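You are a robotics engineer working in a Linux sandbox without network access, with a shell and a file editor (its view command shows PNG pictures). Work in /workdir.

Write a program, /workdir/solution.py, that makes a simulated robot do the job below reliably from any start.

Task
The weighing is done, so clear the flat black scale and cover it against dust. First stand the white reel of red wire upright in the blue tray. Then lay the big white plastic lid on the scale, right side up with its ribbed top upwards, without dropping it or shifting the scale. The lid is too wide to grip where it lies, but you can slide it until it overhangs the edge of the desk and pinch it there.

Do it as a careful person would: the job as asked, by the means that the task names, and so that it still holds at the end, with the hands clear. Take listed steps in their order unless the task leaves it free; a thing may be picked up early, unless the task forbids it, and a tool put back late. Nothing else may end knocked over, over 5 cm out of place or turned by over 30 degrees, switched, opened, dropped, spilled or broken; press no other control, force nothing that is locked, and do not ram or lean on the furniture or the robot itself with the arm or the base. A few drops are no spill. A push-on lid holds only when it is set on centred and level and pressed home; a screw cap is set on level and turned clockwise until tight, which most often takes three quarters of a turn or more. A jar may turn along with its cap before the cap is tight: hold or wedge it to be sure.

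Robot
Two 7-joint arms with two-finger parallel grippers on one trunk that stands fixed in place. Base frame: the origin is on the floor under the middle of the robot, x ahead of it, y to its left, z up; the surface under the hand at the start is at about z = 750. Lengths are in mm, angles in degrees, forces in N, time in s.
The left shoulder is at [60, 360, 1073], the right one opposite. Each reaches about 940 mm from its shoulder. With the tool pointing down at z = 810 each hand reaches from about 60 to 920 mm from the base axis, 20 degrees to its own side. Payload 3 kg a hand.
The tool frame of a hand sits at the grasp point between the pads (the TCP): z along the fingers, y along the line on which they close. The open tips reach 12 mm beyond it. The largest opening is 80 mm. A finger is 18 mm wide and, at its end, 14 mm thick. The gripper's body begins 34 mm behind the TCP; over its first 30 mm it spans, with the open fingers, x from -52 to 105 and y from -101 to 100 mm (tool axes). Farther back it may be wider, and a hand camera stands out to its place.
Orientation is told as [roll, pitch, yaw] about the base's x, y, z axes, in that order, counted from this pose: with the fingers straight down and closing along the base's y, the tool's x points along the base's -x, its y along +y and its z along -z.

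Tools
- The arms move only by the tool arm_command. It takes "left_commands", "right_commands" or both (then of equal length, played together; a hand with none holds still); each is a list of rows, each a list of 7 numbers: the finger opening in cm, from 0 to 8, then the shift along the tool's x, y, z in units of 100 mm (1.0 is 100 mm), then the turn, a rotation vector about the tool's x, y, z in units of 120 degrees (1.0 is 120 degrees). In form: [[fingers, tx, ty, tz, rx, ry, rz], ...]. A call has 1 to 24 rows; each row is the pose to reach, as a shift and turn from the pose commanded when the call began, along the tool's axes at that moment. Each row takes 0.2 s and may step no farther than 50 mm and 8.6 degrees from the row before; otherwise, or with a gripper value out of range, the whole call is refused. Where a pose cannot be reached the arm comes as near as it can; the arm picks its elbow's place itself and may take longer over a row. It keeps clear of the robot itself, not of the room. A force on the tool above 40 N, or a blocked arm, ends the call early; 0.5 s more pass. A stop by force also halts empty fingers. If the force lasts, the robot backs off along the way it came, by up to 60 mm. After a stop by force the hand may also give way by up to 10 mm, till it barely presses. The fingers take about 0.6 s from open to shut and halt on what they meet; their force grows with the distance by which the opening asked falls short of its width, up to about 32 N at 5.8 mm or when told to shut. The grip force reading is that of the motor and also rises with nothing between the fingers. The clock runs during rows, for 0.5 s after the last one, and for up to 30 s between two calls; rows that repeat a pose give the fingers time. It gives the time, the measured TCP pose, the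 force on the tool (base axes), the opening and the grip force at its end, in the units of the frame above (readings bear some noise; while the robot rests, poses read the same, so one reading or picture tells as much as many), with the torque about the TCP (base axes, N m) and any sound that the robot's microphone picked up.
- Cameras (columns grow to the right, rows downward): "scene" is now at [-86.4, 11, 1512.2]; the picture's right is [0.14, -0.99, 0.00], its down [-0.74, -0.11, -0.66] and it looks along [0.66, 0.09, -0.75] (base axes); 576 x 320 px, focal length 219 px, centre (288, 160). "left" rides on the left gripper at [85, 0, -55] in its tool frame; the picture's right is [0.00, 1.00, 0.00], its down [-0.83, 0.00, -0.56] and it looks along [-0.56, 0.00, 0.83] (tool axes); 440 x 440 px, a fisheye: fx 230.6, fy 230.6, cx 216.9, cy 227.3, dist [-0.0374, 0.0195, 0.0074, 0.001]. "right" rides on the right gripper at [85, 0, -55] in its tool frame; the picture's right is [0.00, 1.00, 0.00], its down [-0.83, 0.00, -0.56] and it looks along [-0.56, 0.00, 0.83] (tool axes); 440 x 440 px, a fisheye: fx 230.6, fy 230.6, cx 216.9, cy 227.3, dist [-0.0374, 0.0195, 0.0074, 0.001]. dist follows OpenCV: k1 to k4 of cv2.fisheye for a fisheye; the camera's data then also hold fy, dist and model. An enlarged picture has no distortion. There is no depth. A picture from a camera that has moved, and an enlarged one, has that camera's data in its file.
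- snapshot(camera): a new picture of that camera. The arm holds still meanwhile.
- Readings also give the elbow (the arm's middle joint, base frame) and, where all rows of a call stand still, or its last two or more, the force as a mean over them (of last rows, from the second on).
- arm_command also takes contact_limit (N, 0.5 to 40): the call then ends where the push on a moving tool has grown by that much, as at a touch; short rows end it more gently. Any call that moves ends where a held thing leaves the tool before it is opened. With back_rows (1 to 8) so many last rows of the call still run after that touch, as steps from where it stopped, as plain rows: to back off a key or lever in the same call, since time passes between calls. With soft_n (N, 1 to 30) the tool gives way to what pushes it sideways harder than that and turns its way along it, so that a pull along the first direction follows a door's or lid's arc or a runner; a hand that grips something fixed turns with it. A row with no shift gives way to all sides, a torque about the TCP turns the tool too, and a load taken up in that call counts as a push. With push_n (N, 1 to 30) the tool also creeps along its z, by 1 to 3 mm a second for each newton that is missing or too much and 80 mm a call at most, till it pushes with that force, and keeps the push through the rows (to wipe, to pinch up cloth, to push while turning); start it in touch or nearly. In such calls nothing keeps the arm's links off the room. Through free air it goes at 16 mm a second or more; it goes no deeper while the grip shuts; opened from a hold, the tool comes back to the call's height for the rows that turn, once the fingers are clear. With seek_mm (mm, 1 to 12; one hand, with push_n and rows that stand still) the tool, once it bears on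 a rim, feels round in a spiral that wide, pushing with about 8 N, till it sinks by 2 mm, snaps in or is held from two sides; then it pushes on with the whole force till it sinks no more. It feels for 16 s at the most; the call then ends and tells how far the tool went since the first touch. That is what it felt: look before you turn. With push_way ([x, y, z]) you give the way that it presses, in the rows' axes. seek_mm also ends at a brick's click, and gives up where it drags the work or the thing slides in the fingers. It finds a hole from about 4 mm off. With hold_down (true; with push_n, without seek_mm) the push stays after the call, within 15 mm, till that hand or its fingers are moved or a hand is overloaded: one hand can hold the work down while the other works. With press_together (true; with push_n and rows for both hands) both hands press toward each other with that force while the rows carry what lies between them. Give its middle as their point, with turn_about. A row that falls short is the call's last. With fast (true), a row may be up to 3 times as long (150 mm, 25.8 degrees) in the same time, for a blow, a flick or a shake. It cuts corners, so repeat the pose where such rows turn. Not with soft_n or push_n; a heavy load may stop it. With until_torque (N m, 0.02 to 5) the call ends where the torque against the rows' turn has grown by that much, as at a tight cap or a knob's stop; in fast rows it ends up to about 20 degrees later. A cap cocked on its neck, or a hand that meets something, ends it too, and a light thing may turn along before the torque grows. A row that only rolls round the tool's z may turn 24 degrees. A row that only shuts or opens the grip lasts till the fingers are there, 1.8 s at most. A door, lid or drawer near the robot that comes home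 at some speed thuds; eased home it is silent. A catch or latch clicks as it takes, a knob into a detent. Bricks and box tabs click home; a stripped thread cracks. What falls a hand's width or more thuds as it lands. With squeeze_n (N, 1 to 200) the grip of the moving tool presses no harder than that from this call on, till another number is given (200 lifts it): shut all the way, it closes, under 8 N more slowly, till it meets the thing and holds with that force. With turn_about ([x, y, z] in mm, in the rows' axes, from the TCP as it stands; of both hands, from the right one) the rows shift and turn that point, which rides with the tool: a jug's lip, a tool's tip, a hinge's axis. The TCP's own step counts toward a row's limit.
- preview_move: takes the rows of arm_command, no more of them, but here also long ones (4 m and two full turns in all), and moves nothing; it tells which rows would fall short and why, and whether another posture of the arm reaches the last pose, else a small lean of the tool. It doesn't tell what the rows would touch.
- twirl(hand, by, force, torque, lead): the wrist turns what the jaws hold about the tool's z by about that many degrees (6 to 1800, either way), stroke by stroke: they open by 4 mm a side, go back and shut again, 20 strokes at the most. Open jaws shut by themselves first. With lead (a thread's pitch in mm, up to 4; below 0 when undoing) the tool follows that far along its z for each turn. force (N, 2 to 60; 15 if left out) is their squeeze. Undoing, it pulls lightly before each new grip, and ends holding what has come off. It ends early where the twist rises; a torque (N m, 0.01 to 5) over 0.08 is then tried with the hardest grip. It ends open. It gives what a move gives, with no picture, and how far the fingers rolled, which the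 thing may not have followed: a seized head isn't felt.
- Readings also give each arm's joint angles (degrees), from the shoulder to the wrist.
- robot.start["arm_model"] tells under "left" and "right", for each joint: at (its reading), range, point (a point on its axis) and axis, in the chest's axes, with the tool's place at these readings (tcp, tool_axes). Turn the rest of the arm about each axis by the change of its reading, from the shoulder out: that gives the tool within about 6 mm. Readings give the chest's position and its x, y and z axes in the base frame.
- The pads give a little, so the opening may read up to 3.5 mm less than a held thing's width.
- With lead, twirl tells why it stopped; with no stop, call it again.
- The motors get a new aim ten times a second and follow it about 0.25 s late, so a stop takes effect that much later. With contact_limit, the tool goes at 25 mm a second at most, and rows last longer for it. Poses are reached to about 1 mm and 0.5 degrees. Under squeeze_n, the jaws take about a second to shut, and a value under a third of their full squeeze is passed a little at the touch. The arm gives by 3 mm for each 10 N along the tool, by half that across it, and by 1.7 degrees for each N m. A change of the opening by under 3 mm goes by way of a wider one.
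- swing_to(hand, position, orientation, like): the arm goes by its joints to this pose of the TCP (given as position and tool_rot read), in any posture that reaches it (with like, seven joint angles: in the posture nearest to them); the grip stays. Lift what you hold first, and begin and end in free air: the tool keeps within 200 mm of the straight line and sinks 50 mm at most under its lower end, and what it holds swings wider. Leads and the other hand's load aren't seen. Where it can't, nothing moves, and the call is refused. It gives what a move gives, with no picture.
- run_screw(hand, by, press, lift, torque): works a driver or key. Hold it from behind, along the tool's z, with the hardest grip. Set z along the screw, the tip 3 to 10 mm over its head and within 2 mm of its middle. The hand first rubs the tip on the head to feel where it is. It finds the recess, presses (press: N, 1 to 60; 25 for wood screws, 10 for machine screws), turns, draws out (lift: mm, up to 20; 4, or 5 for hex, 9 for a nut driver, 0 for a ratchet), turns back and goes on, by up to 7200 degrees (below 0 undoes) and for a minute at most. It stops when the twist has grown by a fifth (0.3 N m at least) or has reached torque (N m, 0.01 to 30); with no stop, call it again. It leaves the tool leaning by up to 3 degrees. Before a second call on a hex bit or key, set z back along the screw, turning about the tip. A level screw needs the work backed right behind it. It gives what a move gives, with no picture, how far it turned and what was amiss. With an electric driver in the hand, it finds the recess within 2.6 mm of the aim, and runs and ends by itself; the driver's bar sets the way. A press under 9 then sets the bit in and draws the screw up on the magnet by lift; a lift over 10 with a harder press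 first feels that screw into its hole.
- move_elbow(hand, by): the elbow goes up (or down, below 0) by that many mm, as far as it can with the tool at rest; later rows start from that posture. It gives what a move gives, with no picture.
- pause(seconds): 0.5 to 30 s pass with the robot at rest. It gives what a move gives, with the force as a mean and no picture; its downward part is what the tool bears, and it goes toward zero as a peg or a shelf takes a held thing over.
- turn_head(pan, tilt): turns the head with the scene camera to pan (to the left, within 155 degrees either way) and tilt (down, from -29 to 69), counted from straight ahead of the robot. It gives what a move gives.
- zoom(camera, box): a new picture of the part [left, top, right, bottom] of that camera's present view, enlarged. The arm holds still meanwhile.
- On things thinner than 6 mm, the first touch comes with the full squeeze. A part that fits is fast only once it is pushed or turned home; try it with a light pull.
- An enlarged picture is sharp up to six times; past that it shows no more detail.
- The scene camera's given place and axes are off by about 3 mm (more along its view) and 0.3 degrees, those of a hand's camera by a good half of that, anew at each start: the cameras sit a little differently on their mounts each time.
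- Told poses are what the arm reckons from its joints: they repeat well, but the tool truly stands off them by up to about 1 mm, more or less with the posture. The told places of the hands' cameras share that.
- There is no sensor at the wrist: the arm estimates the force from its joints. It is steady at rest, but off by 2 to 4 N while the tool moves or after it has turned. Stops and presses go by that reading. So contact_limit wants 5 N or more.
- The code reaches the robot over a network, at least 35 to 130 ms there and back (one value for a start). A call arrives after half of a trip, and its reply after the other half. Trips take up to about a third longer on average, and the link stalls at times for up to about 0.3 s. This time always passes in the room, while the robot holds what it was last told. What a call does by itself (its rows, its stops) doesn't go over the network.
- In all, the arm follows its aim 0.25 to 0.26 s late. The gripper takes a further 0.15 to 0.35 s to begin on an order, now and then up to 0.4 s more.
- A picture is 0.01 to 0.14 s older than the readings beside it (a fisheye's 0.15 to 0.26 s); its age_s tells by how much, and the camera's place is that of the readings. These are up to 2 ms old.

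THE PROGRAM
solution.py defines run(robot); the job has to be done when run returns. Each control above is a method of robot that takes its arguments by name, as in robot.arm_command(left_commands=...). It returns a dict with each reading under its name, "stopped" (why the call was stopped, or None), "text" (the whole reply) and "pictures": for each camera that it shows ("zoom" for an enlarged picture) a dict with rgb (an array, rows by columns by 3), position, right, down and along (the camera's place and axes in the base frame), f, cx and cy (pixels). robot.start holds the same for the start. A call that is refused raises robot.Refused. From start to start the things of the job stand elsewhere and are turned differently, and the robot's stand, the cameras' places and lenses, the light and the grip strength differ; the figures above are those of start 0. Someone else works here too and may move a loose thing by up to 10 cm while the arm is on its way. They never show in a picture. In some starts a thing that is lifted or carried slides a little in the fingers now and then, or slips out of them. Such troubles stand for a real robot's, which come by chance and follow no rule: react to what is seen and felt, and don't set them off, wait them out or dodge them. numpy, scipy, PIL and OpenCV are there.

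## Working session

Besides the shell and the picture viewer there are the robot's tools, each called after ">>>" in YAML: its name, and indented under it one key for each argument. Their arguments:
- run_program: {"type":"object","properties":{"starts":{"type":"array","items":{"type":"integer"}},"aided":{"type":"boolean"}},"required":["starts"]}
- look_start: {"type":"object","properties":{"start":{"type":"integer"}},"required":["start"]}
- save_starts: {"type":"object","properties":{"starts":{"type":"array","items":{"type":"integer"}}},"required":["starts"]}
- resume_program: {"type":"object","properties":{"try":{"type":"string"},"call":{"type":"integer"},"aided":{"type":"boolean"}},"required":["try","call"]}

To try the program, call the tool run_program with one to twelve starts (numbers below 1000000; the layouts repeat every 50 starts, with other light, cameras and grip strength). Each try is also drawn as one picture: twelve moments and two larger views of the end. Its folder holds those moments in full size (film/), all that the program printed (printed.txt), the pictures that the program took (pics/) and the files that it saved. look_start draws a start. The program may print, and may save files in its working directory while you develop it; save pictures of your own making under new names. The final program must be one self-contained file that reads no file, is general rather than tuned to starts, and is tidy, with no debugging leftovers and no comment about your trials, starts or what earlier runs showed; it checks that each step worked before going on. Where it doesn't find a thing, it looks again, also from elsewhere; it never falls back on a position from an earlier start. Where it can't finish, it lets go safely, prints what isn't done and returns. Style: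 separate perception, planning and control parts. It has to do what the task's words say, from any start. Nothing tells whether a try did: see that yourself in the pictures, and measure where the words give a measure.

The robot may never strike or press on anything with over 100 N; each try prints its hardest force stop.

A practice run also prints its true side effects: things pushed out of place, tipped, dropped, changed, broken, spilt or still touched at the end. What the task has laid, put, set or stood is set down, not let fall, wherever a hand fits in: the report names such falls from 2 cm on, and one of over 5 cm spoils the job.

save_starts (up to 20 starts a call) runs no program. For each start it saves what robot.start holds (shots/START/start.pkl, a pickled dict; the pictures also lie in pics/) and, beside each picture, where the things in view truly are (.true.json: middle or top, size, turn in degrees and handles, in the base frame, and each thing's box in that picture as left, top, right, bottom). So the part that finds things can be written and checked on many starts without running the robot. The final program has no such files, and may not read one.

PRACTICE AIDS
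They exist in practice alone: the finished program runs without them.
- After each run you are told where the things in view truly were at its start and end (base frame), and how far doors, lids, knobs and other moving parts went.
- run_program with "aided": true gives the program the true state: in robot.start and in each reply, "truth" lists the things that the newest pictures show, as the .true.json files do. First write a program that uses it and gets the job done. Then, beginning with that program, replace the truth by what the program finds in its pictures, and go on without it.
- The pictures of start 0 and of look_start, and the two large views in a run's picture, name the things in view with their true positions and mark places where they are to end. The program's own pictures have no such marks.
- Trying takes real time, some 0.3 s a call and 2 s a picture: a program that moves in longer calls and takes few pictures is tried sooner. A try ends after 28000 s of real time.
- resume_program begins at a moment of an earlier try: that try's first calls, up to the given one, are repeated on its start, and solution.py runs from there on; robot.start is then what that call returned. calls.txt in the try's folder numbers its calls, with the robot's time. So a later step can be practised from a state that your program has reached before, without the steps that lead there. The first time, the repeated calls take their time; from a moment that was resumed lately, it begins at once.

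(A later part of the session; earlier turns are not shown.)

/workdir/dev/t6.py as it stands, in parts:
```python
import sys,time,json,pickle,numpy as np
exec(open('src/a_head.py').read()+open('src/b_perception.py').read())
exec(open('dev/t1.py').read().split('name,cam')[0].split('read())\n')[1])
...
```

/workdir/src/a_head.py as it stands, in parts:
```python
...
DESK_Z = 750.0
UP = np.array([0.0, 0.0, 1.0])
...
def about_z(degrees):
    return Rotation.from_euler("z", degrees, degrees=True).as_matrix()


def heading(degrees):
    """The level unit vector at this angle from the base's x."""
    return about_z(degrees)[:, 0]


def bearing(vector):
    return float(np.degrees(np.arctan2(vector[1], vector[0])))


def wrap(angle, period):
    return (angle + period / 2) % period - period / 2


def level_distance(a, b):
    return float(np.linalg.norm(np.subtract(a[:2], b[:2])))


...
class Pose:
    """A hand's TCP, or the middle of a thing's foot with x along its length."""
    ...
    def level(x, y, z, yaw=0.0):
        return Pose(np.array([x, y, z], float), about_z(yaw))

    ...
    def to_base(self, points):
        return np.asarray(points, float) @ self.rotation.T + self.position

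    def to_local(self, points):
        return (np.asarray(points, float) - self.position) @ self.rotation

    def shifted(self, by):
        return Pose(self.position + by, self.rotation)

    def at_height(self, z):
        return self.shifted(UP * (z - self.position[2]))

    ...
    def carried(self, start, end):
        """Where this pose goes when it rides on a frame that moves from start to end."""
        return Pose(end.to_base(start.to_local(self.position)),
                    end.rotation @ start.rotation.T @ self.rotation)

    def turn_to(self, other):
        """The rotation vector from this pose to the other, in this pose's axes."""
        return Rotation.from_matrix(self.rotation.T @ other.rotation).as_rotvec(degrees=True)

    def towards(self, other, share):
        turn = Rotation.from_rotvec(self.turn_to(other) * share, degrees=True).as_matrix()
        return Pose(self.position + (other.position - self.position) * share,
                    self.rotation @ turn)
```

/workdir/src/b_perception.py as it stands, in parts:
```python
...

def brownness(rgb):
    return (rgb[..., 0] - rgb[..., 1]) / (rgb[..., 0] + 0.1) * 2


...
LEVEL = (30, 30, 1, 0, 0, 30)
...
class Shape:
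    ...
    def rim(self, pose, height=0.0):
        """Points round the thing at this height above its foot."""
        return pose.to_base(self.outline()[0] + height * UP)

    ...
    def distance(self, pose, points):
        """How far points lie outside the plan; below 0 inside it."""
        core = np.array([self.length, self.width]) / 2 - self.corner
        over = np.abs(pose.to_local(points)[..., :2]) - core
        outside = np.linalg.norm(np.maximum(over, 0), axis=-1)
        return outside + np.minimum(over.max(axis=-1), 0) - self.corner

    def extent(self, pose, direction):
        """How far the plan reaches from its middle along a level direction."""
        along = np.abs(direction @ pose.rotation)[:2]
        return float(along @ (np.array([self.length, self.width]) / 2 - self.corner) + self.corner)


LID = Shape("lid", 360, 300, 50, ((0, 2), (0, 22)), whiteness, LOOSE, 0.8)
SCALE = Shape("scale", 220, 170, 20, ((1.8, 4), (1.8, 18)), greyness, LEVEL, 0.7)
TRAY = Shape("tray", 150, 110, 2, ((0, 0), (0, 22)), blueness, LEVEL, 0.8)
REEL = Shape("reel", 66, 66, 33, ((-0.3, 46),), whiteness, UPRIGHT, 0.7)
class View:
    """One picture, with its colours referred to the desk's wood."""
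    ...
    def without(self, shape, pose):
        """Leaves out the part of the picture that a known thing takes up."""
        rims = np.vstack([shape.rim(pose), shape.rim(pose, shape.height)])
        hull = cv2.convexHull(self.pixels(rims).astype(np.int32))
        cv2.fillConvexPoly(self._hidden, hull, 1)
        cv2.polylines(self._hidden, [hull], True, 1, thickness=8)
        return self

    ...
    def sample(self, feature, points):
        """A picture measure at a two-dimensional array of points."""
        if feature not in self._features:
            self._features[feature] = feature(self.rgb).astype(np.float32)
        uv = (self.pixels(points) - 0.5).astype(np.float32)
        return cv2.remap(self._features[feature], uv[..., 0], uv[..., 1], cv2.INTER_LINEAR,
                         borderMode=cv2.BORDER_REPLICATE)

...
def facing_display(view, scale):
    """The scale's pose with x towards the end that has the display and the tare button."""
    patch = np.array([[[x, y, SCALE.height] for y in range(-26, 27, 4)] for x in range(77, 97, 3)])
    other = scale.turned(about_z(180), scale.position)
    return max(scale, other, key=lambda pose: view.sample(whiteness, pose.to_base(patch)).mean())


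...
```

```bash
cd /workdir; python - <<'EOF'
s=open('src/b_perception.py').read()
s=s.replace('''def brownness(rgb):''','''def greenness(rgb):
    return 2 * rgb[..., 1] - rgb[..., 0] - rgb[..., 2]


def brownness(rgb):''')
s=s.replace("key=lambda pose: view.sample(whiteness, pose.to_base(patch)).mean())","key=lambda pose: view.sample(greenness, pose.to_base(patch)).mean())")
open('src/b_perception.py','w').write(s)
EOF
cat > src/c_planning.py <<'EOF'
# =============================================================================
# Planning
# =============================================================================

SHOULDERS = {"left": np.array([60.0, 360.0, 1073.0]), "right": np.array([60.0, -360.0, 1073.0])}
FINGERS_DOWN = np.diag([-1.0, 1.0, -1.0])
DOWNWARD_REACH = 775.0  # from a shoulder, level, with the fingers down at the desk
TIP = 12.0              # from the TCP to the finger tips
FINGER_HALF_WIDTH = 9.0

TRAY_FLOOR = 2.0
REEL_GRIP_HEIGHT = 36.0    # of the TCP above the reel's foot
REEL_CARRY_Z = DESK_Z + 46  # of the reel's foot
REEL_LEAN = 35.0           # puts the hand camera straight above the reel

OVERHANG = 41.0       # of the lid beyond the desk's edge, for the pinch
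PINCH_DEPTH = 21.0    # of the TCP behind the lid's edge: the skirt hooks behind the pad
PINCH_HEIGHT = 20.0   # of the TCP above the lid's foot
PINCH_PITCH = 11.0    # the flattest that the hand can lie at the height of the desk
HOOK_PITCH = 35.0     # steep enough for the lower finger to pass the lid's edge
LID_CARRY_Z = DESK_Z + 32  # of the lid's lowest point, well above the tare button
RELEASE_SETBACK = 15.0     # of the TCP from the desk's edge, so that the lower finger can sink
TARE_RELIEF = 30.0    # the lid lies this far off the button's end, or its weight would press it


def down_hand(point, yaw=0.0):
    return Pose(np.array(point, float), about_z(yaw) @ FINGERS_DOWN)


def vantage(point):
    """A hand pose from which its camera looks down on point and all round it."""
    return down_hand([np.clip(point[0] + 20, 430, 720), point[1], DESK_Z + 330])


def parked(hand):
    return down_hand([450, 1.5 * SHOULDERS[hand][1], DESK_Z + 350])


def leaning_hand(point, standoff=0.0):
    """The right hand, leaning away from its shoulder, standoff short of point."""
    out, lean = heading(bearing(point - SHOULDERS["right"])), np.radians(REEL_LEAN)
    z = np.sin(lean) * out - np.cos(lean) * UP
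    x = np.cos(lean) * out + np.sin(lean) * UP
    return Pose(point - standoff * z, np.column_stack([x, np.cross(z, x), z]))


def pinching_hand(point, yaw, pitch):
    """The right hand pointing along yaw and pitch below level, one finger above the other."""
    z = np.cos(np.radians(pitch)) * heading(yaw) - np.sin(np.radians(pitch)) * UP
    x = heading(yaw + 90)
    return Pose(np.array(point, float), np.column_stack([x, np.cross(z, x), z]))


def joints_like(posture, point):
    """Rough joint angles of the right arm that tell its three postures apart."""
    out = bearing(point - SHOULDERS["right"])
    return {"down": [out, 10, 0, 120, 0, 50, out],
            "leaning": [out, 30, 0, 110, 0, 70, -180],
            "pinching": [76, 15, 0, 143, -100, 70, -112]}[posture]


def stands_in(reel, tray):
    inside = TRAY.distance(tray, reel.position) < -(REEL.corner - 4)
    return inside and reel.position[2] < DESK_Z + TRAY_FLOOR + 10


def reel_route(start, end, lid):
    """The corner of a way from start to end that keeps the reel from passing over the lid."""
    aside = heading(bearing(end - start) + 90)
    aside *= np.sign(aside @ (start - lid.position))
    for bulge in (0, 30, 60, 90):
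        corner = (start + end) / 2 + bulge * aside
        way = np.vstack([np.linspace(start, corner, 10), np.linspace(corner, end, 10)])
        if LID.distance(lid, way).min() > REEL.corner + 10:
            break
    return corner


def squared(lid, edge):
    """The same lid, with its own x along the side that is to face the robot."""
    turn = edge.yaw + 90 - lid.yaw
    return Pose(lid.position, lid.rotation @ about_z(turn - wrap(turn, 180)))


def skew(lid, other):
    return wrap(other.yaw - lid.yaw, 180)


def gap(lid, shape, pose):
    """The level distance between the lid and another thing; below 0 where they overlap."""
    return float(LID.distance(lid, shape.rim(pose)).min())


def near_side(lid, edge):
    """The middle of the foot of the lid's side that faces the robot."""
    return squared(lid, edge).to_base([0, LID.width / 2, 0])


def overhang(lid, edge):
    return -float(edge.to_local(near_side(lid, edge))[0])


def can_pinch(lid, edge, margin):
    return (abs(overhang(lid, edge) - OVERHANG) < margin
            and abs(wrap(lid.yaw - edge.yaw - 90, 180)) < margin / 2)


def pinch_spot(scale, edge):
    """Where the lid is slid to: beside the scale, with a long side beyond the desk's edge."""
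    aside = SCALE.extent(scale, edge.rotation[:, 1]) + 25 + LID.length / 2
    middle = edge.to_base([LID.width / 2 - OVERHANG, edge.to_local(scale.position)[1] - aside, 0])
    return Pose.level(*middle, edge.yaw + 90)


def cover_spot(scale):
    """Where the lid is to end."""
    return Pose.level(*scale.to_base([-TARE_RELIEF, 0, 0])[:2], DESK_Z, scale.yaw)


def covers(lid, scale):
    return LID.distance(lid, SCALE.rim(scale)).max() < -4 and lid.tilt < 2.5


def press_points(lid, yaw):
    """Two points of the lid's top on a line square to yaw, well in from the desk's edge."""
    for spacing in (135, 125, 115):
        for inward in (70, 50, 30, 10):
            middle = lid.position + inward * heading(0)
            points = {"left": middle + spacing * heading(yaw + 90),
                      "right": middle - spacing * heading(yaw + 90)}
            if LID.distance(lid, list(points.values())).max() < -24:
                return points
    return points


def lid_track(lid, end, scale, tray):
    """Small steps of the lid from where it lies to end, bent away from the scale and the tray."""
    count = int(max(level_distance(lid.position, end.position) / 7, abs(skew(lid, end)) / 2, 1)) + 1
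    obstacles = ((SCALE, scale, heading(-90)), (TRAY, tray, heading(180)))
    track = []
    for share in np.arange(1, count + 1) / count:
        pose = lid.towards(end, share)
        for shape, place, away in obstacles:
            room = min(15, gap(lid, shape, place), gap(end, shape, place)) - 1
            while gap(pose, shape, place) < room:
                pose = pose.shifted(away)
        track.append(pose)
    return track


def plan_stroke(lid, spot, scale, tray):
    """One slide of the lid towards spot: the poses that each pressing hand goes through.

    Two hands shift the lid and turn it, by 50 degrees at most. One hand only shifts it.
    """
    lid = Pose.level(*lid.position[:2], DESK_Z, lid.yaw)
    turn = skew(lid, spot)
    roomy = spot.position + [30, -30, 0]
    end = spot.position if abs(turn) <= 50 else roomy
    turn = turn if abs(turn) <= 50 else turn / 2
    points = press_points(lid, -turn / 2)
    hands = {hand: down_hand(point, -turn / 2) for hand, point in points.items()}
    if level_distance(points["left"], SHOULDERS["left"]) > DOWNWARD_REACH:
        hands, end, turn = {"right": down_hand(lid.position + [50, 30, 0])}, roomy, 0.0
    track = lid_track(lid, Pose.level(*end, lid.yaw + turn), scale, tray)
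    return {hand: [start] + [start.carried(lid, pose) for pose in track]
            for hand, start in hands.items()}


def resting(lid):
    """The lid at the height at which its lowest point is on the desk."""
    return lid.shifted(UP * (DESK_Z - LID.rim(lid)[:, 2].min()))


def plan_pinch(lid, edge, goal):
    """The point and the yaw of the pinch.

    The fingers point at the lid's middle, from far enough to the right that the wrist
    will clear the left arm's foot at the goal.
    """
    lid = squared(resting(lid), edge)
    slant = np.arcsin(np.clip((goal.position[1] - 185) / 350, 0, 0.3))
    inward = LID.width / 2 - PINCH_DEPTH
    point = lid.to_base([-inward * np.tan(slant), inward, PINCH_HEIGHT])
    return point, lid.yaw - 90 + np.degrees(slant)


def hook_pose(point, yaw, lid, edge):
    """The open hand, steep, with its lower finger just outside the lid's edge near point."""
    lid = squared(lid, edge)
    along = lid.to_local(point)[0]
    outside = lid.to_base([along, LID.width / 2 - 2, 0])
    return pinching_hand([*outside[:2], point[2]], yaw, HOOK_PITCH)


def plan_release(hand, lid, goal, edge):
    """The point and the yaw at which the hand lets the held lid down.

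    That is as near the goal as the hand gets with its lower finger clear of the desk.
    """
    yaw = bearing(hand.rotation[:, 2]) + skew(lid, goal)
    point = hand.carried(squared(lid, edge), squared(goal, edge)).position
    too_far = max(edge.to_local(point)[0] + RELEASE_SETBACK, 0)
    return point - too_far * edge.rotation[:, 0], yaw


def plan_lowering(point, yaw, lead):
    """Hand poses that set the lid's far side down, lead beyond its place, and then its near side."""
    steps = ((1.0, 65, 4), (0.7, 50, 7), (0.3, 37, 9), (0.0, 30, PINCH_PITCH))
    return [pinching_hand([*(point + share * lead * heading(0))[:2], DESK_Z + z], yaw, pitch)
            for share, z, pitch in steps]


def plan_nudge(lid, goal, edge):
    """From where to where the open fingers push the lid's near side, so that it ends at goal."""
    frame = Pose.level(*near_side(goal, edge), squared(goal, edge).yaw - 90)
    behind, aside, _ = frame.to_local(near_side(lid, edge))
    correction = np.clip(aside, 0.25 * behind, -0.25 * behind)
    height = TIP + 6
    start = frame.to_base([behind - FINGER_HALF_WIDTH - 16, aside, height])
    end = frame.to_base([-FINGER_HALF_WIDTH - 2, aside - correction, height])
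    return down_hand(start, frame.yaw), down_hand(end, frame.yaw)


EOF
cat > src/d_control.py <<'EOF'
# =============================================================================
# Control
# =============================================================================

OPEN, SHUT = 80.0, 0.0
ROWS_PER_CALL = 24


class Setback(Exception):
    """A step did not work out; it may on another attempt."""


class Arms:
    """Moves both hands by poses in the base frame, and takes pictures."""

    def __init__(self, robot):
        self.robot = robot
        self.reading = robot.start
        self.aim = {hand: self.pose(hand) for hand in SHOULDERS}
        self.opening = {hand: OPEN for hand in SHOULDERS}
        self.posture = "down"  # of the right arm

    def pose(self, hand):
        turn = Rotation.from_euler("xyz", self.reading[hand + "_tool_rot"], degrees=True)
        return Pose(np.array(self.reading[hand + "_position"], float),
                    turn.as_matrix() @ FINGERS_DOWN)

    def width(self, hand):
        return self.reading[hand + "_width"]

    def look(self, camera):
        picture = self.robot.snapshot(camera=camera)["pictures"][camera]
        return View(picture, self.width(camera) if camera in SHOULDERS else None)

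    def _row(self, hand, pose):
        aim = self.aim[hand]
        row = [self.opening[hand] / 10, *aim.to_local(pose.position) / 100, *aim.turn_to(pose) / 120]
        return [float(value) for value in row]

    def _send(self, rows, ends, **options):
        """Runs one call. Gives why it stopped early, or None."""
        try:
            self.reading = self.robot.arm_command(
                **{hand + "_commands": rows[hand] for hand in rows}, **options)
        except self.robot.Refused as refusal:
            raise Setback(f"a move was refused: {refusal}") from refusal
        short = "out of reach" in self.reading["text"]
        stopped = self.reading["stopped"]
        self.aim.update({hand: self.pose(hand) for hand in ends} if short or stopped else ends)
        if short:
            raise Setback("a hand fell short of its pose")
        return stopped

    def _run(self, paths, **options):
        for first in range(0, len(next(iter(paths.values()))), ROWS_PER_CALL):
            part = {hand: path[first:first + ROWS_PER_CALL] for hand, path in paths.items()}
            rows = {hand: [self._row(hand, pose) for pose in path] for hand, path in part.items()}
            stopped = self._send(rows, {hand: path[-1] for hand, path in part.items()}, **options)
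            if stopped:
                return stopped
        return None

    def _straight(self, goals, step, turn):
        count = max(max(np.linalg.norm(goal.position - self.aim[hand].position) / step,
                        np.linalg.norm(self.aim[hand].turn_to(goal)) / turn, 1)
                    for hand, goal in goals.items())
        shares = np.arange(1, np.ceil(count) + 1) / np.ceil(count)
        return {hand: [self.aim[hand].towards(goal, share) for share in shares]
                for hand, goal in goals.items()}

    def follow(self, paths, settle=0, **options):
        """Takes the hands through their poses together, a row for each."""
        stopped = self._run({hand: path + path[-1:] * settle for hand, path in paths.items()},
                            **options)
        if stopped:
            raise Setback(stopped)

    def move(self, step=35, turn=6, settle=1, **goals):
        """Takes the named hands straight to their poses."""
        self.follow(self._straight(goals, step, turn), settle)

    def feel(self, hand, goal, force, step=2):
        """Moves slowly towards goal. Tells whether the hand met something on the way."""
        return bool(self._run(self._straight({hand: goal}, step, 2), contact_limit=force))

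    def grip(self, hand, opening, settle=2, **options):
        self.opening[hand] = opening
        self.follow({hand: [self.aim[hand]]}, settle, **options)

    def ease_open(self, hand, opening):
        """Opens slowly, so that what rests on a finger sinks with it."""
        start, aim = self.width(hand), self.aim[hand]
        rows = []
        for width in np.arange(start + 4, opening + 4, 4)[:ROWS_PER_CALL // 2]:
            self.opening[hand] = min(width, OPEN)
            rows += [self._row(hand, aim)] * 2
        if rows:
            self._send({hand: rows}, {hand: aim})

    def reach(self, posture, pose):
        """Takes the right hand to a pose in free air, in the named posture of its arm."""
        if posture == self.posture:
            self.move(right=pose)
            return
        angles = Rotation.from_matrix(pose.rotation @ FINGERS_DOWN).as_euler("xyz", degrees=True)
        try:
            self.reading = self.robot.swing_to(
                hand="right", position=pose.position.tolist(), orientation=angles.tolist(),
                like=joints_like(posture, pose.position))
        except self.robot.Refused as refusal:
            raise Setback(f"a swing was refused: {refusal}") from refusal
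        self.aim["right"] = self.pose("right")
        if self.reading["stopped"]:
            raise Setback(self.reading["stopped"])
        self.posture = posture

    def rise(self, z):
        """Takes each hand that is lower than z straight up to it."""
        goals = {hand: aim.at_height(z) for hand, aim in self.aim.items() if aim.position[2] < z - 1}
        if goals:
            self.move(step=25, settle=0, **goals)


EOF
cat > src/e_job.py <<'EOF'
# =============================================================================
# The job
# =============================================================================

CLEAR_Z = DESK_Z + 150  # a TCP at this height passes over everything that is handled
REEL_WIDTHS = (55, 72)  # what the fingers read with the reel between them
LID_WIDTHS = (3, 28)
ATTEMPTS = 5


class Job:
    def __init__(self, robot):
        self.robot = robot
        self.arms = Arms(robot)
        self.scale = self.tray = self.lid = self.reel = self.edge = None
        self.held = None  # the shape that the right hand's fingers are round

    # ----- Looking -----------------------------------------------------------

    def survey(self):
        """Finds the scale, the tray and the lid anywhere on the desk."""
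        found = {}
        middle = Pose.level(650, 0, DESK_Z)

        def search(view):
            for shape in (SCALE, LID, TRAY):
                pose = found.get(shape) or locate(view, shape, middle, 480)
                if pose:
                    found[shape] = pose

        self.arms.rise(CLEAR_Z)
        for x, left, right in ((500, 220, -200), (660, 300, -80), (560, 60, -340)):
            self.arms.move(left=vantage([x, left]), right=vantage([x, right]))
            search(self.arms.look("right"))
            search(self.arms.look("left"))
            if len(found) == 3:
                break
        else:
            self.arms.move(left=parked("left"), right=parked("right"))
            self.robot.turn_head(pan=0, tilt=50)
            search(self.arms.look("scene"))
        for shape in (SCALE, LID, TRAY):
            if shape not in found:
                raise Setback(f"the {shape.name} was not found")
        self.scale, self.lid, self.tray = (found[shape].at_height(DESK_Z)
                                           for shape in (SCALE, LID, TRAY))

    def views_over(self, hand, point):
        """Pictures from above point and, if more are asked for, from round about."""
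        for shift in ((0, 0, 0), (-50, 50, 20), (50, -50, 20), (0, 110, 20)):
            self.arms.move(**{hand: vantage(point).shifted(shift)})
            yield self.arms.look(hand)

    def find_lid(self, hand, guess=None):
        guess = guess or self.lid
        for view in self.views_over(hand, guess.position):
            lid = locate(view, LID, guess, 250)
            if lid:
                self.lid = lid
                return lid
        raise Setback("the lid was not found")

    def measure_scale(self):
        """Measures the bare scale and the desk's edge before it."""
        for view in self.views_over("left", self.scale.position):
            scale = locate(view.without(LID, self.lid), SCALE, self.scale, 200)
            edge = scale and locate_desk_edge(view, scale)
            if edge:
                self.scale, self.edge = facing_display(view, scale).at_height(DESK_Z), edge
                return
        raise Setback("the scale and the desk's edge were not found")

    def find_reel(self, guess):
        """Looks for the reel round a guessed pose, with the right hand leaning over it."""
        for standoff, shift in ((130, (0, 0, 0)), (220, (0, 0, 0)), (200, (-60, -70, 0))):
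            grip = guess.position + REEL_GRIP_HEIGHT * UP + shift
            self.arms.reach("leaning", leaning_hand(grip, standoff))
            view = self.arms.look("right")
            for z in (guess.position[2], DESK_Z, DESK_Z + SCALE.height):
                reel = locate(view, REEL, guess.at_height(z), standoff + 40)
                if reel:
                    self.reel = reel
                    return reel
        raise Setback("the reel was not found standing")

    # ----- The reel ----------------------------------------------------------

    def stand_reel_in_tray(self):
        self.arms.move(left=parked("left"))
        reel = self.find_reel(self.reel or self.scale.shifted(SCALE.height * UP))
        if not stands_in(reel, self.tray):
            self.pick_reel()
            self.carry_reel()
            self.set_reel_down()
            self.check_reel()

    def pick_reel(self):
        """Closes in on the reel, looking again at each stage, and grips it."""
        arms = self.arms
        arms.grip("right", OPEN, settle=0)
        for _ in range(ATTEMPTS):
            aimed = self.reel
            grip = aimed.position + REEL_GRIP_HEIGHT * UP
            arms.move(right=leaning_hand(grip, 55))
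            self.reel = locate(arms.look("right"), REEL, aimed, 130) or self.find_reel(aimed)
            if level_distance(self.reel.position, aimed.position) > 8:
                continue
            aimed = self.reel
            grip = aimed.position + REEL_GRIP_HEIGHT * UP
            if not arms.feel("right", leaning_hand(grip), force=12, step=5):
                seen = locate(arms.look("right"), REEL, aimed, 40, least_seen=0.3)
                if seen and level_distance(seen.position, aimed.position) < 6:
                    break
            arms.move(right=leaning_hand(grip, 55), step=15)
        else:
            raise Setback("the fingers did not get round the reel")
        self.held = REEL
        arms.grip("right", SHUT, squeeze_n=200)
        self.check_hold(REEL_WIDTHS)

    def check_hold(self, widths):
        if not widths[0] < self.arms.width("right") < widths[1]:
            self.arms.grip("right", SHUT)
        if not widths[0] < self.arms.width("right") < widths[1]:
            raise Setback(f"the {self.held.name} is not in the fingers")

    def move_reel(self, position, step):
        """Takes the held reel's foot to position, then looks at how it hangs."""
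        arms = self.arms
        before = arms.aim["right"]
        grip = before.position + position - self.reel.position
        try:
            arms.move(right=leaning_hand(grip), step=step)
        finally:
            self.reel = self.reel.carried(before, arms.aim["right"])
        self.check_hold(REEL_WIDTHS)
        view = arms.look("right")
        self.reel = locate(view, REEL, self.reel, 30, least_seen=0.3) or self.reel
        return view

    def carry_reel(self):
        """Carries the reel low until it hangs over the middle of the tray."""
        self.move_reel(self.reel.at_height(REEL_CARRY_Z).position, step=10)
        start, end = (pose.at_height(REEL_CARRY_Z).position for pose in (self.reel, self.tray))
        self.move_reel(reel_route(start, end, self.lid), step=25)
        for _ in range(ATTEMPTS):
            view = self.move_reel(self.tray.at_height(REEL_CARRY_Z).position, step=25)
            tray = locate(view.without(REEL, self.reel), TRAY, self.tray, 150, least_seen=0.3)
            self.tray = (tray or self.find_tray()).at_height(DESK_Z)
            if tray and level_distance(self.reel.position, tray.position) < 6:
                return
        raise Setback("the reel did not get over the tray")

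    def find_tray(self):
        """Draws the held reel back from where the tray was, and looks for the tray."""
        for back in ((-110, 0, 0), (-130, 90, 0)):
            view = self.move_reel(self.tray.at_height(REEL_CARRY_Z).position + back, step=25)
            tray = locate(view.without(REEL, self.reel), TRAY, self.tray, 200, least_seen=0.3)
            if tray:
                return tray
        raise Setback("the tray was not found")

    def set_reel_down(self):
        """Lowers the reel until it stands, lets go and draws back."""
        arms = self.arms
        before = arms.aim["right"]
        for _ in range(2):
            lowest = arms.aim["right"].at_height(DESK_Z + REEL_GRIP_HEIGHT - 6)
            holding = arms.width("right") > REEL_WIDTHS[0]
            if not holding or arms.feel("right", lowest, force=5):
                break
        self.reel = self.reel.carried(before, arms.aim["right"])
        arms.grip("right", OPEN)
        self.held = None
        arms.move(right=leaning_hand(arms.aim["right"].position, 110), step=20)

    def check_reel(self):
        reel = self.find_reel(self.reel.at_height(DESK_Z))
        tray = locate(self.arms.look("right").without(REEL, reel), TRAY, self.tray, 150, 0.4)
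        self.tray = (tray or self.tray).at_height(DESK_Z)
        if not stands_in(reel, self.tray):
            raise Setback("the reel does not stand in the tray")

    # ----- The lid -----------------------------------------------------------

    def cover_scale(self):
        arms = self.arms
        self.point_right_hand_down()
        lid = self.find_lid("right")
        if self.edge is None or gap(lid, SCALE, self.scale) > 0:
            self.measure_scale()
        if not covers(lid, self.scale):
            self.slide_lid_out()
            self.pinch_lid()
            self.carry_lid()
            self.lay_lid_down()
        self.centre_lid()
        arms.rise(CLEAR_Z)

    def point_right_hand_down(self):
        arms = self.arms
        arms.move(left=parked("left"))
        if arms.posture != "down":
            x, y, _ = arms.aim["right"].position
            over = np.array([np.clip(x, 400, 650), np.clip(y, -200, 100), CLEAR_Z + 50])
            arms.move(right=Pose(over, arms.aim["right"].rotation) if arms.posture == "leaning"
                      else pinching_hand([350, 60, CLEAR_Z], 0, 25))
            arms.reach("down", down_hand(over))

    def slide_lid_out(self):
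        """Slides the lid until a long side overhangs the desk's edge beside the scale."""
        spot = pinch_spot(self.scale, self.edge)
        for _ in range(2 * ATTEMPTS):
            if gap(self.lid, SCALE, self.scale) < -10:
                if can_pinch(self.lid, self.edge, 22):
                    return
                raise Setback("the lid lies on part of the scale and cannot be pinched there")
            if (can_pinch(self.lid, self.edge, 6)
                    and -12 < self.lid.position[1] - spot.position[1] < 30):
                return
            self.stroke(plan_stroke(self.lid, spot, self.scale, self.tray))
            self.find_lid("right")
        raise Setback("the lid did not slide to the desk's edge")

    def stroke(self, paths):
        """Presses shut fingers on the lid and takes it along the paths."""
        arms = self.arms
        top = DESK_Z + LID.height + TIP
        for hand in paths:
            arms.opening[hand] = SHUT
        arms.move(**{hand: path[0].at_height(CLEAR_Z) for hand, path in paths.items()})
        arms.move(**{hand: path[0].at_height(top + 28) for hand, path in paths.items()}, step=25)
        touched = all(arms.feel(hand, path[0].at_height(top - 12), force=5)
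                      for hand, path in paths.items())
        if touched and self.lid_lies_as_thought(paths):
            pressed = {hand: [pose.at_height(arms.pose(hand).position[2] - 3.2) for pose in path]
                       for hand, path in paths.items()}
            arms.move(**{hand: path[0] for hand, path in pressed.items()})
            before = arms.aim["right"]
            try:
                arms.follow(pressed, settle=2)
            finally:
                self.lid = self.lid.carried(before, arms.aim["right"])
        arms.rise(CLEAR_Z)
        arms.opening.update(left=OPEN, right=OPEN)
        arms.move(left=vantage(self.scale.position))

    def lid_lies_as_thought(self, hands):
        """Checks, from the hands that touch it, that nobody has moved the lid meanwhile."""
        if len(hands) < 2:
            return True
        guess = Pose.level(*self.lid.position[:2], DESK_Z, self.lid.yaw)
        fit = fit_outline([self.arms.look(hand) for hand in hands], LID, guess, LEVEL)
        return fit.support > 0.5 and level_distance(fit.pose.position, guess.position) < 20

    def pinch_lid(self):
        """Hooks the lower finger under the lid's overhanging side and grips."""
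        arms = self.arms
        arms.move(left=parked("left"))
        arms.opening["right"] = OPEN
        arms.move(right=down_hand([450, -100, CLEAR_Z + 50]))
        arms.reach("pinching", pinching_hand([340, 40, CLEAR_Z], 0, 15))
        point, yaw = plan_pinch(self.find_lid("left"), self.edge, cover_spot(self.scale))
        arms.move(right=hook_pose(point, yaw, self.lid, self.edge).shifted(70 * UP))
        lid = self.find_lid("left")
        if not can_pinch(lid, self.edge, 22 if gap(lid, SCALE, self.scale) < 0 else 12):
            raise Setback("the lid no longer overhangs as the pinch needs")
        point, yaw = plan_pinch(lid, self.edge, cover_spot(self.scale))
        hook = hook_pose(point, yaw, lid, self.edge)
        arms.move(right=hook.shifted(70 * UP), settle=0)
        if arms.feel("right", hook, force=12, step=5):
            raise Setback("the finger met something beside the lid")
        self.held = LID
        arms.move(right=pinching_hand(point, yaw, PINCH_PITCH), step=5, turn=4)
        arms.grip("right", SHUT, settle=1, squeeze_n=7)
        arms.grip("right", SHUT, squeeze_n=200)
        self.check_hold(LID_WIDTHS)

    def move_lid(self, *poses, step, turn=2):
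        """Moves the hand that holds the lid."""
        arms = self.arms
        before = arms.aim["right"]
        try:
            for pose in poses:
                arms.move(right=pose, step=step, turn=turn)
        finally:
            after = arms.aim["right"]
            turned = about_z(bearing(after.rotation[:, 2]) - bearing(before.rotation[:, 2]))
            self.lid = self.lid.turned(turned, before.position).shifted(after.position - before.position)
        self.check_hold(LID_WIDTHS)

    def carry_lid(self):
        """Lifts the lid just clear of the scale and carries it there, along the desk's edge."""
        arms = self.arms
        hand = arms.aim["right"]
        yaw = bearing(hand.rotation[:, 2])
        self.move_lid(pinching_hand(hand.at_height(DESK_Z + 64).position, yaw, 5),
                      pinching_hand(hand.at_height(DESK_Z + 81).position, yaw, 1), step=8)
        goal = cover_spot(self.scale)
        for _ in range(2 * ATTEMPTS):
            lid, hand = self.find_lid("left"), arms.aim["right"]
            if lid.tilt > 12:
                raise Setback("the lid hangs too steeply in the fingers")
            sag = LID_CARRY_Z - LID.rim(lid)[:, 2].min()
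            if sag > 6:
                self.move_lid(hand.shifted(sag * UP), step=8)
                continue
            point, yaw = plan_release(hand, lid, goal, self.edge)
            way = (point - hand.position) * [1, 1, 0]
            if np.linalg.norm(way) < 4 and abs(skew(lid, goal)) < 1.5:
                return
            self.move_lid(pinching_hand(hand.position + way, yaw, 1), step=18)
        raise Setback("the lid did not get over the scale")

    def lay_lid_down(self, lead=10):
        """Sets the lid's far side on the desk, lets the near side sink, and unhooks."""
        arms = self.arms
        hand = arms.aim["right"]
        yaw = bearing(hand.rotation[:, 2])
        poses = [pose for pose in plan_lowering(hand.position, yaw, lead)
                 if pose.position[2] < hand.position[2]]
        if LID_WIDTHS[0] < arms.width("right") < LID_WIDTHS[1]:
            self.move_lid(*poses, step=4, turn=1)
            arms.ease_open("right", 48)
        arms.grip("right", OPEN)
        hand = arms.aim["right"]
        lid = self.find_lid("left", Pose.level(*self.lid.position[:2], DESK_Z, self.lid.yaw))
        point = hand.at_height(min(hand.position[2], DESK_Z + PINCH_HEIGHT + 4)).position
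        hook = hook_pose(point, yaw, lid, self.edge)
        arms.move(right=hook, step=5, turn=4)
        self.held = None
        arms.move(right=hook.at_height(DESK_Z + 110), step=15)

    def centre_lid(self):
        """Pushes the laid lid in from the desk's edge until it is round the scale."""
        arms = self.arms
        goal = cover_spot(self.scale)
        self.point_right_hand_down()
        for _ in range(3):
            lid = self.find_lid("right")
            if self.edge.to_local(goal.position)[0] - self.edge.to_local(lid.position)[0] < 12:
                break
            start, end = plan_nudge(lid, goal, self.edge)
            arms.move(right=start.at_height(CLEAR_Z))
            arms.move(right=start.shifted(35 * UP), step=25)
            if not arms.feel("right", start, force=12, step=5):
                arms.feel("right", end, force=12, step=4)
                arms.move(right=arms.aim["right"].towards(start, 0.25), step=5, settle=0)
            self.lid = goal
            arms.rise(CLEAR_Z)
        if not covers(self.lid, self.scale):
            raise Setback("the lid does not cover the scale")

    # ----- The whole ---------------------------------------------------------

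    def let_go(self):
        """Sets down what is held and takes both hands up."""
        for _ in range(2):
            try:
                if self.held is REEL:
                    self.set_reel_down()
                elif self.held is LID:
                    self.lay_lid_down(lead=0)
                self.arms.rise(CLEAR_Z)
                self.arms.opening.update(left=OPEN, right=OPEN)
                return True
            except Setback as setback:
                print(f"While letting go: {setback}.")
        return False

    def attempt(self, step):
        """Does a step, beginning it afresh after a setback. Tells whether it got done."""
        for _ in range(ATTEMPTS):
            try:
                step()
                return True
            except Setback as setback:
                print(f"Setback: {setback}.")
                if not self.let_go():
                    break
        return False


def run(robot):
    job = Job(robot)
    steps = (("find the scale, the tray and the lid", job.survey),
             ("stand the reel in the tray", job.stand_reel_in_tray),
             ("lay the lid on the scale", job.cover_scale))
    for done, (_, step) in enumerate(steps):
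        if not job.attempt(step):
            print("Not done: " + "; ".join(words for words, _ in steps[done:]) + ".")
            return
    print("Done: the reel stands in the tray and the lid covers the scale.")
EOF
cat > src/z_dev.py <<'EOF'


# ---- development only
_run = run
_LOG = []
_TRUTH = {}
def _log(*a): _LOG.append(' '.join(str(x) for x in a))
class _Proxy:
    def __init__(s, r): s._r = r; s.start = r.start; s.Refused = r.Refused; s.n = 0
    def __getattr__(s, name):
        f = getattr(s._r, name)
        def g(**kw):
            import inspect
            who = [fr.function for fr in inspect.stack()[1:9] if fr.function not in ('_send','_run','follow','g','attempt','<genexpr>')][:3]
            try: rep = f(**kw)
            except s.Refused as e:
                _log('REFUSED', name, who, e); print('REFUSED', name, who, str(e)[:150]); raise
            s.n += 1
            for t in rep.get('truth') or []:
                if 'centre' in t: _TRUTH[t['name']] = t
            if 'left_position' in rep and name != 'snapshot':
                hs = [h for h in ('left','right') if h+'_commands' in kw or kw.get('hand')==h]
                extra = [l for l in rep['text'].split('\n') if 'reach' in l or 'heard' in l]
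                line = '%d t%.0f %s ' % (s.n, rep['time'], '<'.join(who)) + ' | '.join('%s %s w%.1f g%.0f F%s q%s' % (h[0], rep[h+'_position'], rep[h+'_width'], rep[h+'_gripper_force'], rep[h+'_wrist_force'], [int(v) for v in rep[h+'_joint angles']]) for h in hs)
                line += ' %s %s' % (rep['stopped'] or '', ' '.join(extra))
                _log(line)
                if extra or (rep['stopped'] and ('contact_limit' not in kw or '40 N' in rep['stopped'] or 'left' in rep['stopped'].replace('left hand',''))): print('!', s.n, '<'.join(who), (rep['stopped'] or '')[:110], ' '.join(extra)[:160])
            else: _log(s.n, name, kw.get('camera',''), '<'.join(who))
            return rep
        return g
_NAMES = {'lid':'box lid','scale':'parts scale','tray':'blue board tray','reel':'red wire reel'}
_locate = locate
def locate(view, shape, guess, radius, least_seen=0.6):
    p = _locate(view, shape, guess, radius, least_seen); T = _TRUTH.get(_NAMES[shape.name])
    f = p and fit_outline([view], shape, p)
    _log('    ', shape.name, p and (p.position.round(1).tolist(), round(p.yaw,1), 'tilt %.1f seen %.2f sup %.2f spr %.2f' % (p.tilt, f.seen, f.support, f.spread)), T and ('TRUE', T['centre'], T['yaw'], T['tilt'], T['foot_top_z']) or '')
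    return p
_edge = locate_desk_edge
def locate_desk_edge(view, scale):
    e = _edge(view, scale); _log('     edge', e and (e.position.round(1).tolist(), round(e.yaw,2))); return e
_fit = fit_outline
def fit_outline(views, shape, pose, slack=None):
    f = _fit(views, shape, pose, slack)
    if len(views) > 1: _log('     touchfit', (f.pose.position-pose.position).round(1), 'seen %.2f sup %.2f spr %.2f' % (f.seen, f.support, f.spread))
    return f
def run(robot):
    try: _run(_Proxy(robot))
    finally: open('log.txt','w').write('\n'.join(_LOG)+'\n')
EOF
cat > dev/build.sh <<'EOF'
#!/bin/sh
cd /workdir
cat src/a_head.py src/b_perception.py src/c_planning.py src/d_control.py src/e_job.py > solution.py
[ "$1" = final ] || cat src/z_dev.py >> solution.py
python -c "import ast;ast.parse(open('solution.py').read())"
EOF
chmod +x dev/build.sh; dev/build.sh; wc -l solution.py
```

```text
1206 solution.py
```

>>> run_program:
  starts: [19]
  aided: true

```text
start 19: the program ran to its end; ended at 210 s after 126 calls; force stops 0; side effects: none; picture: runs/021_start19/film.png
truly, at the start (base frame, mm): red wire reel middle [510.0, 252.0, 791.0], turned -90.0 degrees; blue board tray top [790.0, 0.0, 752.0], turned -90.0 degrees; box lid middle [552.0, -202.0, 762.0], turned -91.0 degrees; parts scale middle [510.0, 270.0, 759.0], turned -180.0 degrees; parts scale tare button middle [455.0, 356.0, 769.0], slid to -0.0 (shut 0.0, open 2.0); pliers middle [643.0, 518.0, 758.0], turned -84.0 degrees; blue board tray middle [790.0, 0.0, 761.0], turned -90.0 degrees; bench supply voltage knob middle [846.0, 296.0, 812.0], turned to 0.0 degrees (shut 0.0, open 270.0); bench supply current limit knob middle [846.0, 345.0, 812.0], turned to 135.0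 degrees (shut 0.0, open 270.0); black supply lead middle [837.0, 222.0, 752.0]; red supply lead middle [844.0, 216.0, 752.0]
truly, at the end (base frame, mm): red wire reel middle [790.0, -4.0, 775.0], turned -138.0 degrees; blue board tray top [790.0, 0.0, 752.0], turned -90.0 degrees; box lid middle [505.0, 239.0, 764.0], turned -90.0 degrees; pliers middle [643.0, 518.0, 758.0], turned -84.0 degrees; bench supply voltage knob middle [846.0, 296.0, 812.0], turned to 0.0 degrees (shut 0.0, open 270.0); bench supply current limit knob middle [846.0, 345.0, 812.0], turned to 135.0 degrees (shut 0.0, open 270.0)
truly, parts that move: parts scale tare button slides from 0 (shut) to 2 (open) mm: -0 at the start, -0 to 0.4 on the way, 0.4 at the end; bench supply voltage knob turns from 0 (shut) to 270 (open) degrees: 0 at the start, 0 to 0 on the way, 0 at the end; bench supply current limit knob turns from 0 (shut) to 270 (open) degrees: 135 at the start, 135 to 135 on the way, 135 at the end; bench supply power button slides from 0 (shut) to 2 (open) mm: -0 at the start, -0 to -0 on the way, -0 at the end; kit tester function knob turns from 0 (shut) to 270 (open) degrees: 0 at the start, 0 to 0 on the way, 0 at the end
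Setback: the reel is not in the fingers.
Setback: the reel is not in the fingers.
Setback: the reel is not in the fingers.
Done: the reel stands in the tray and the lid covers the scale.
```

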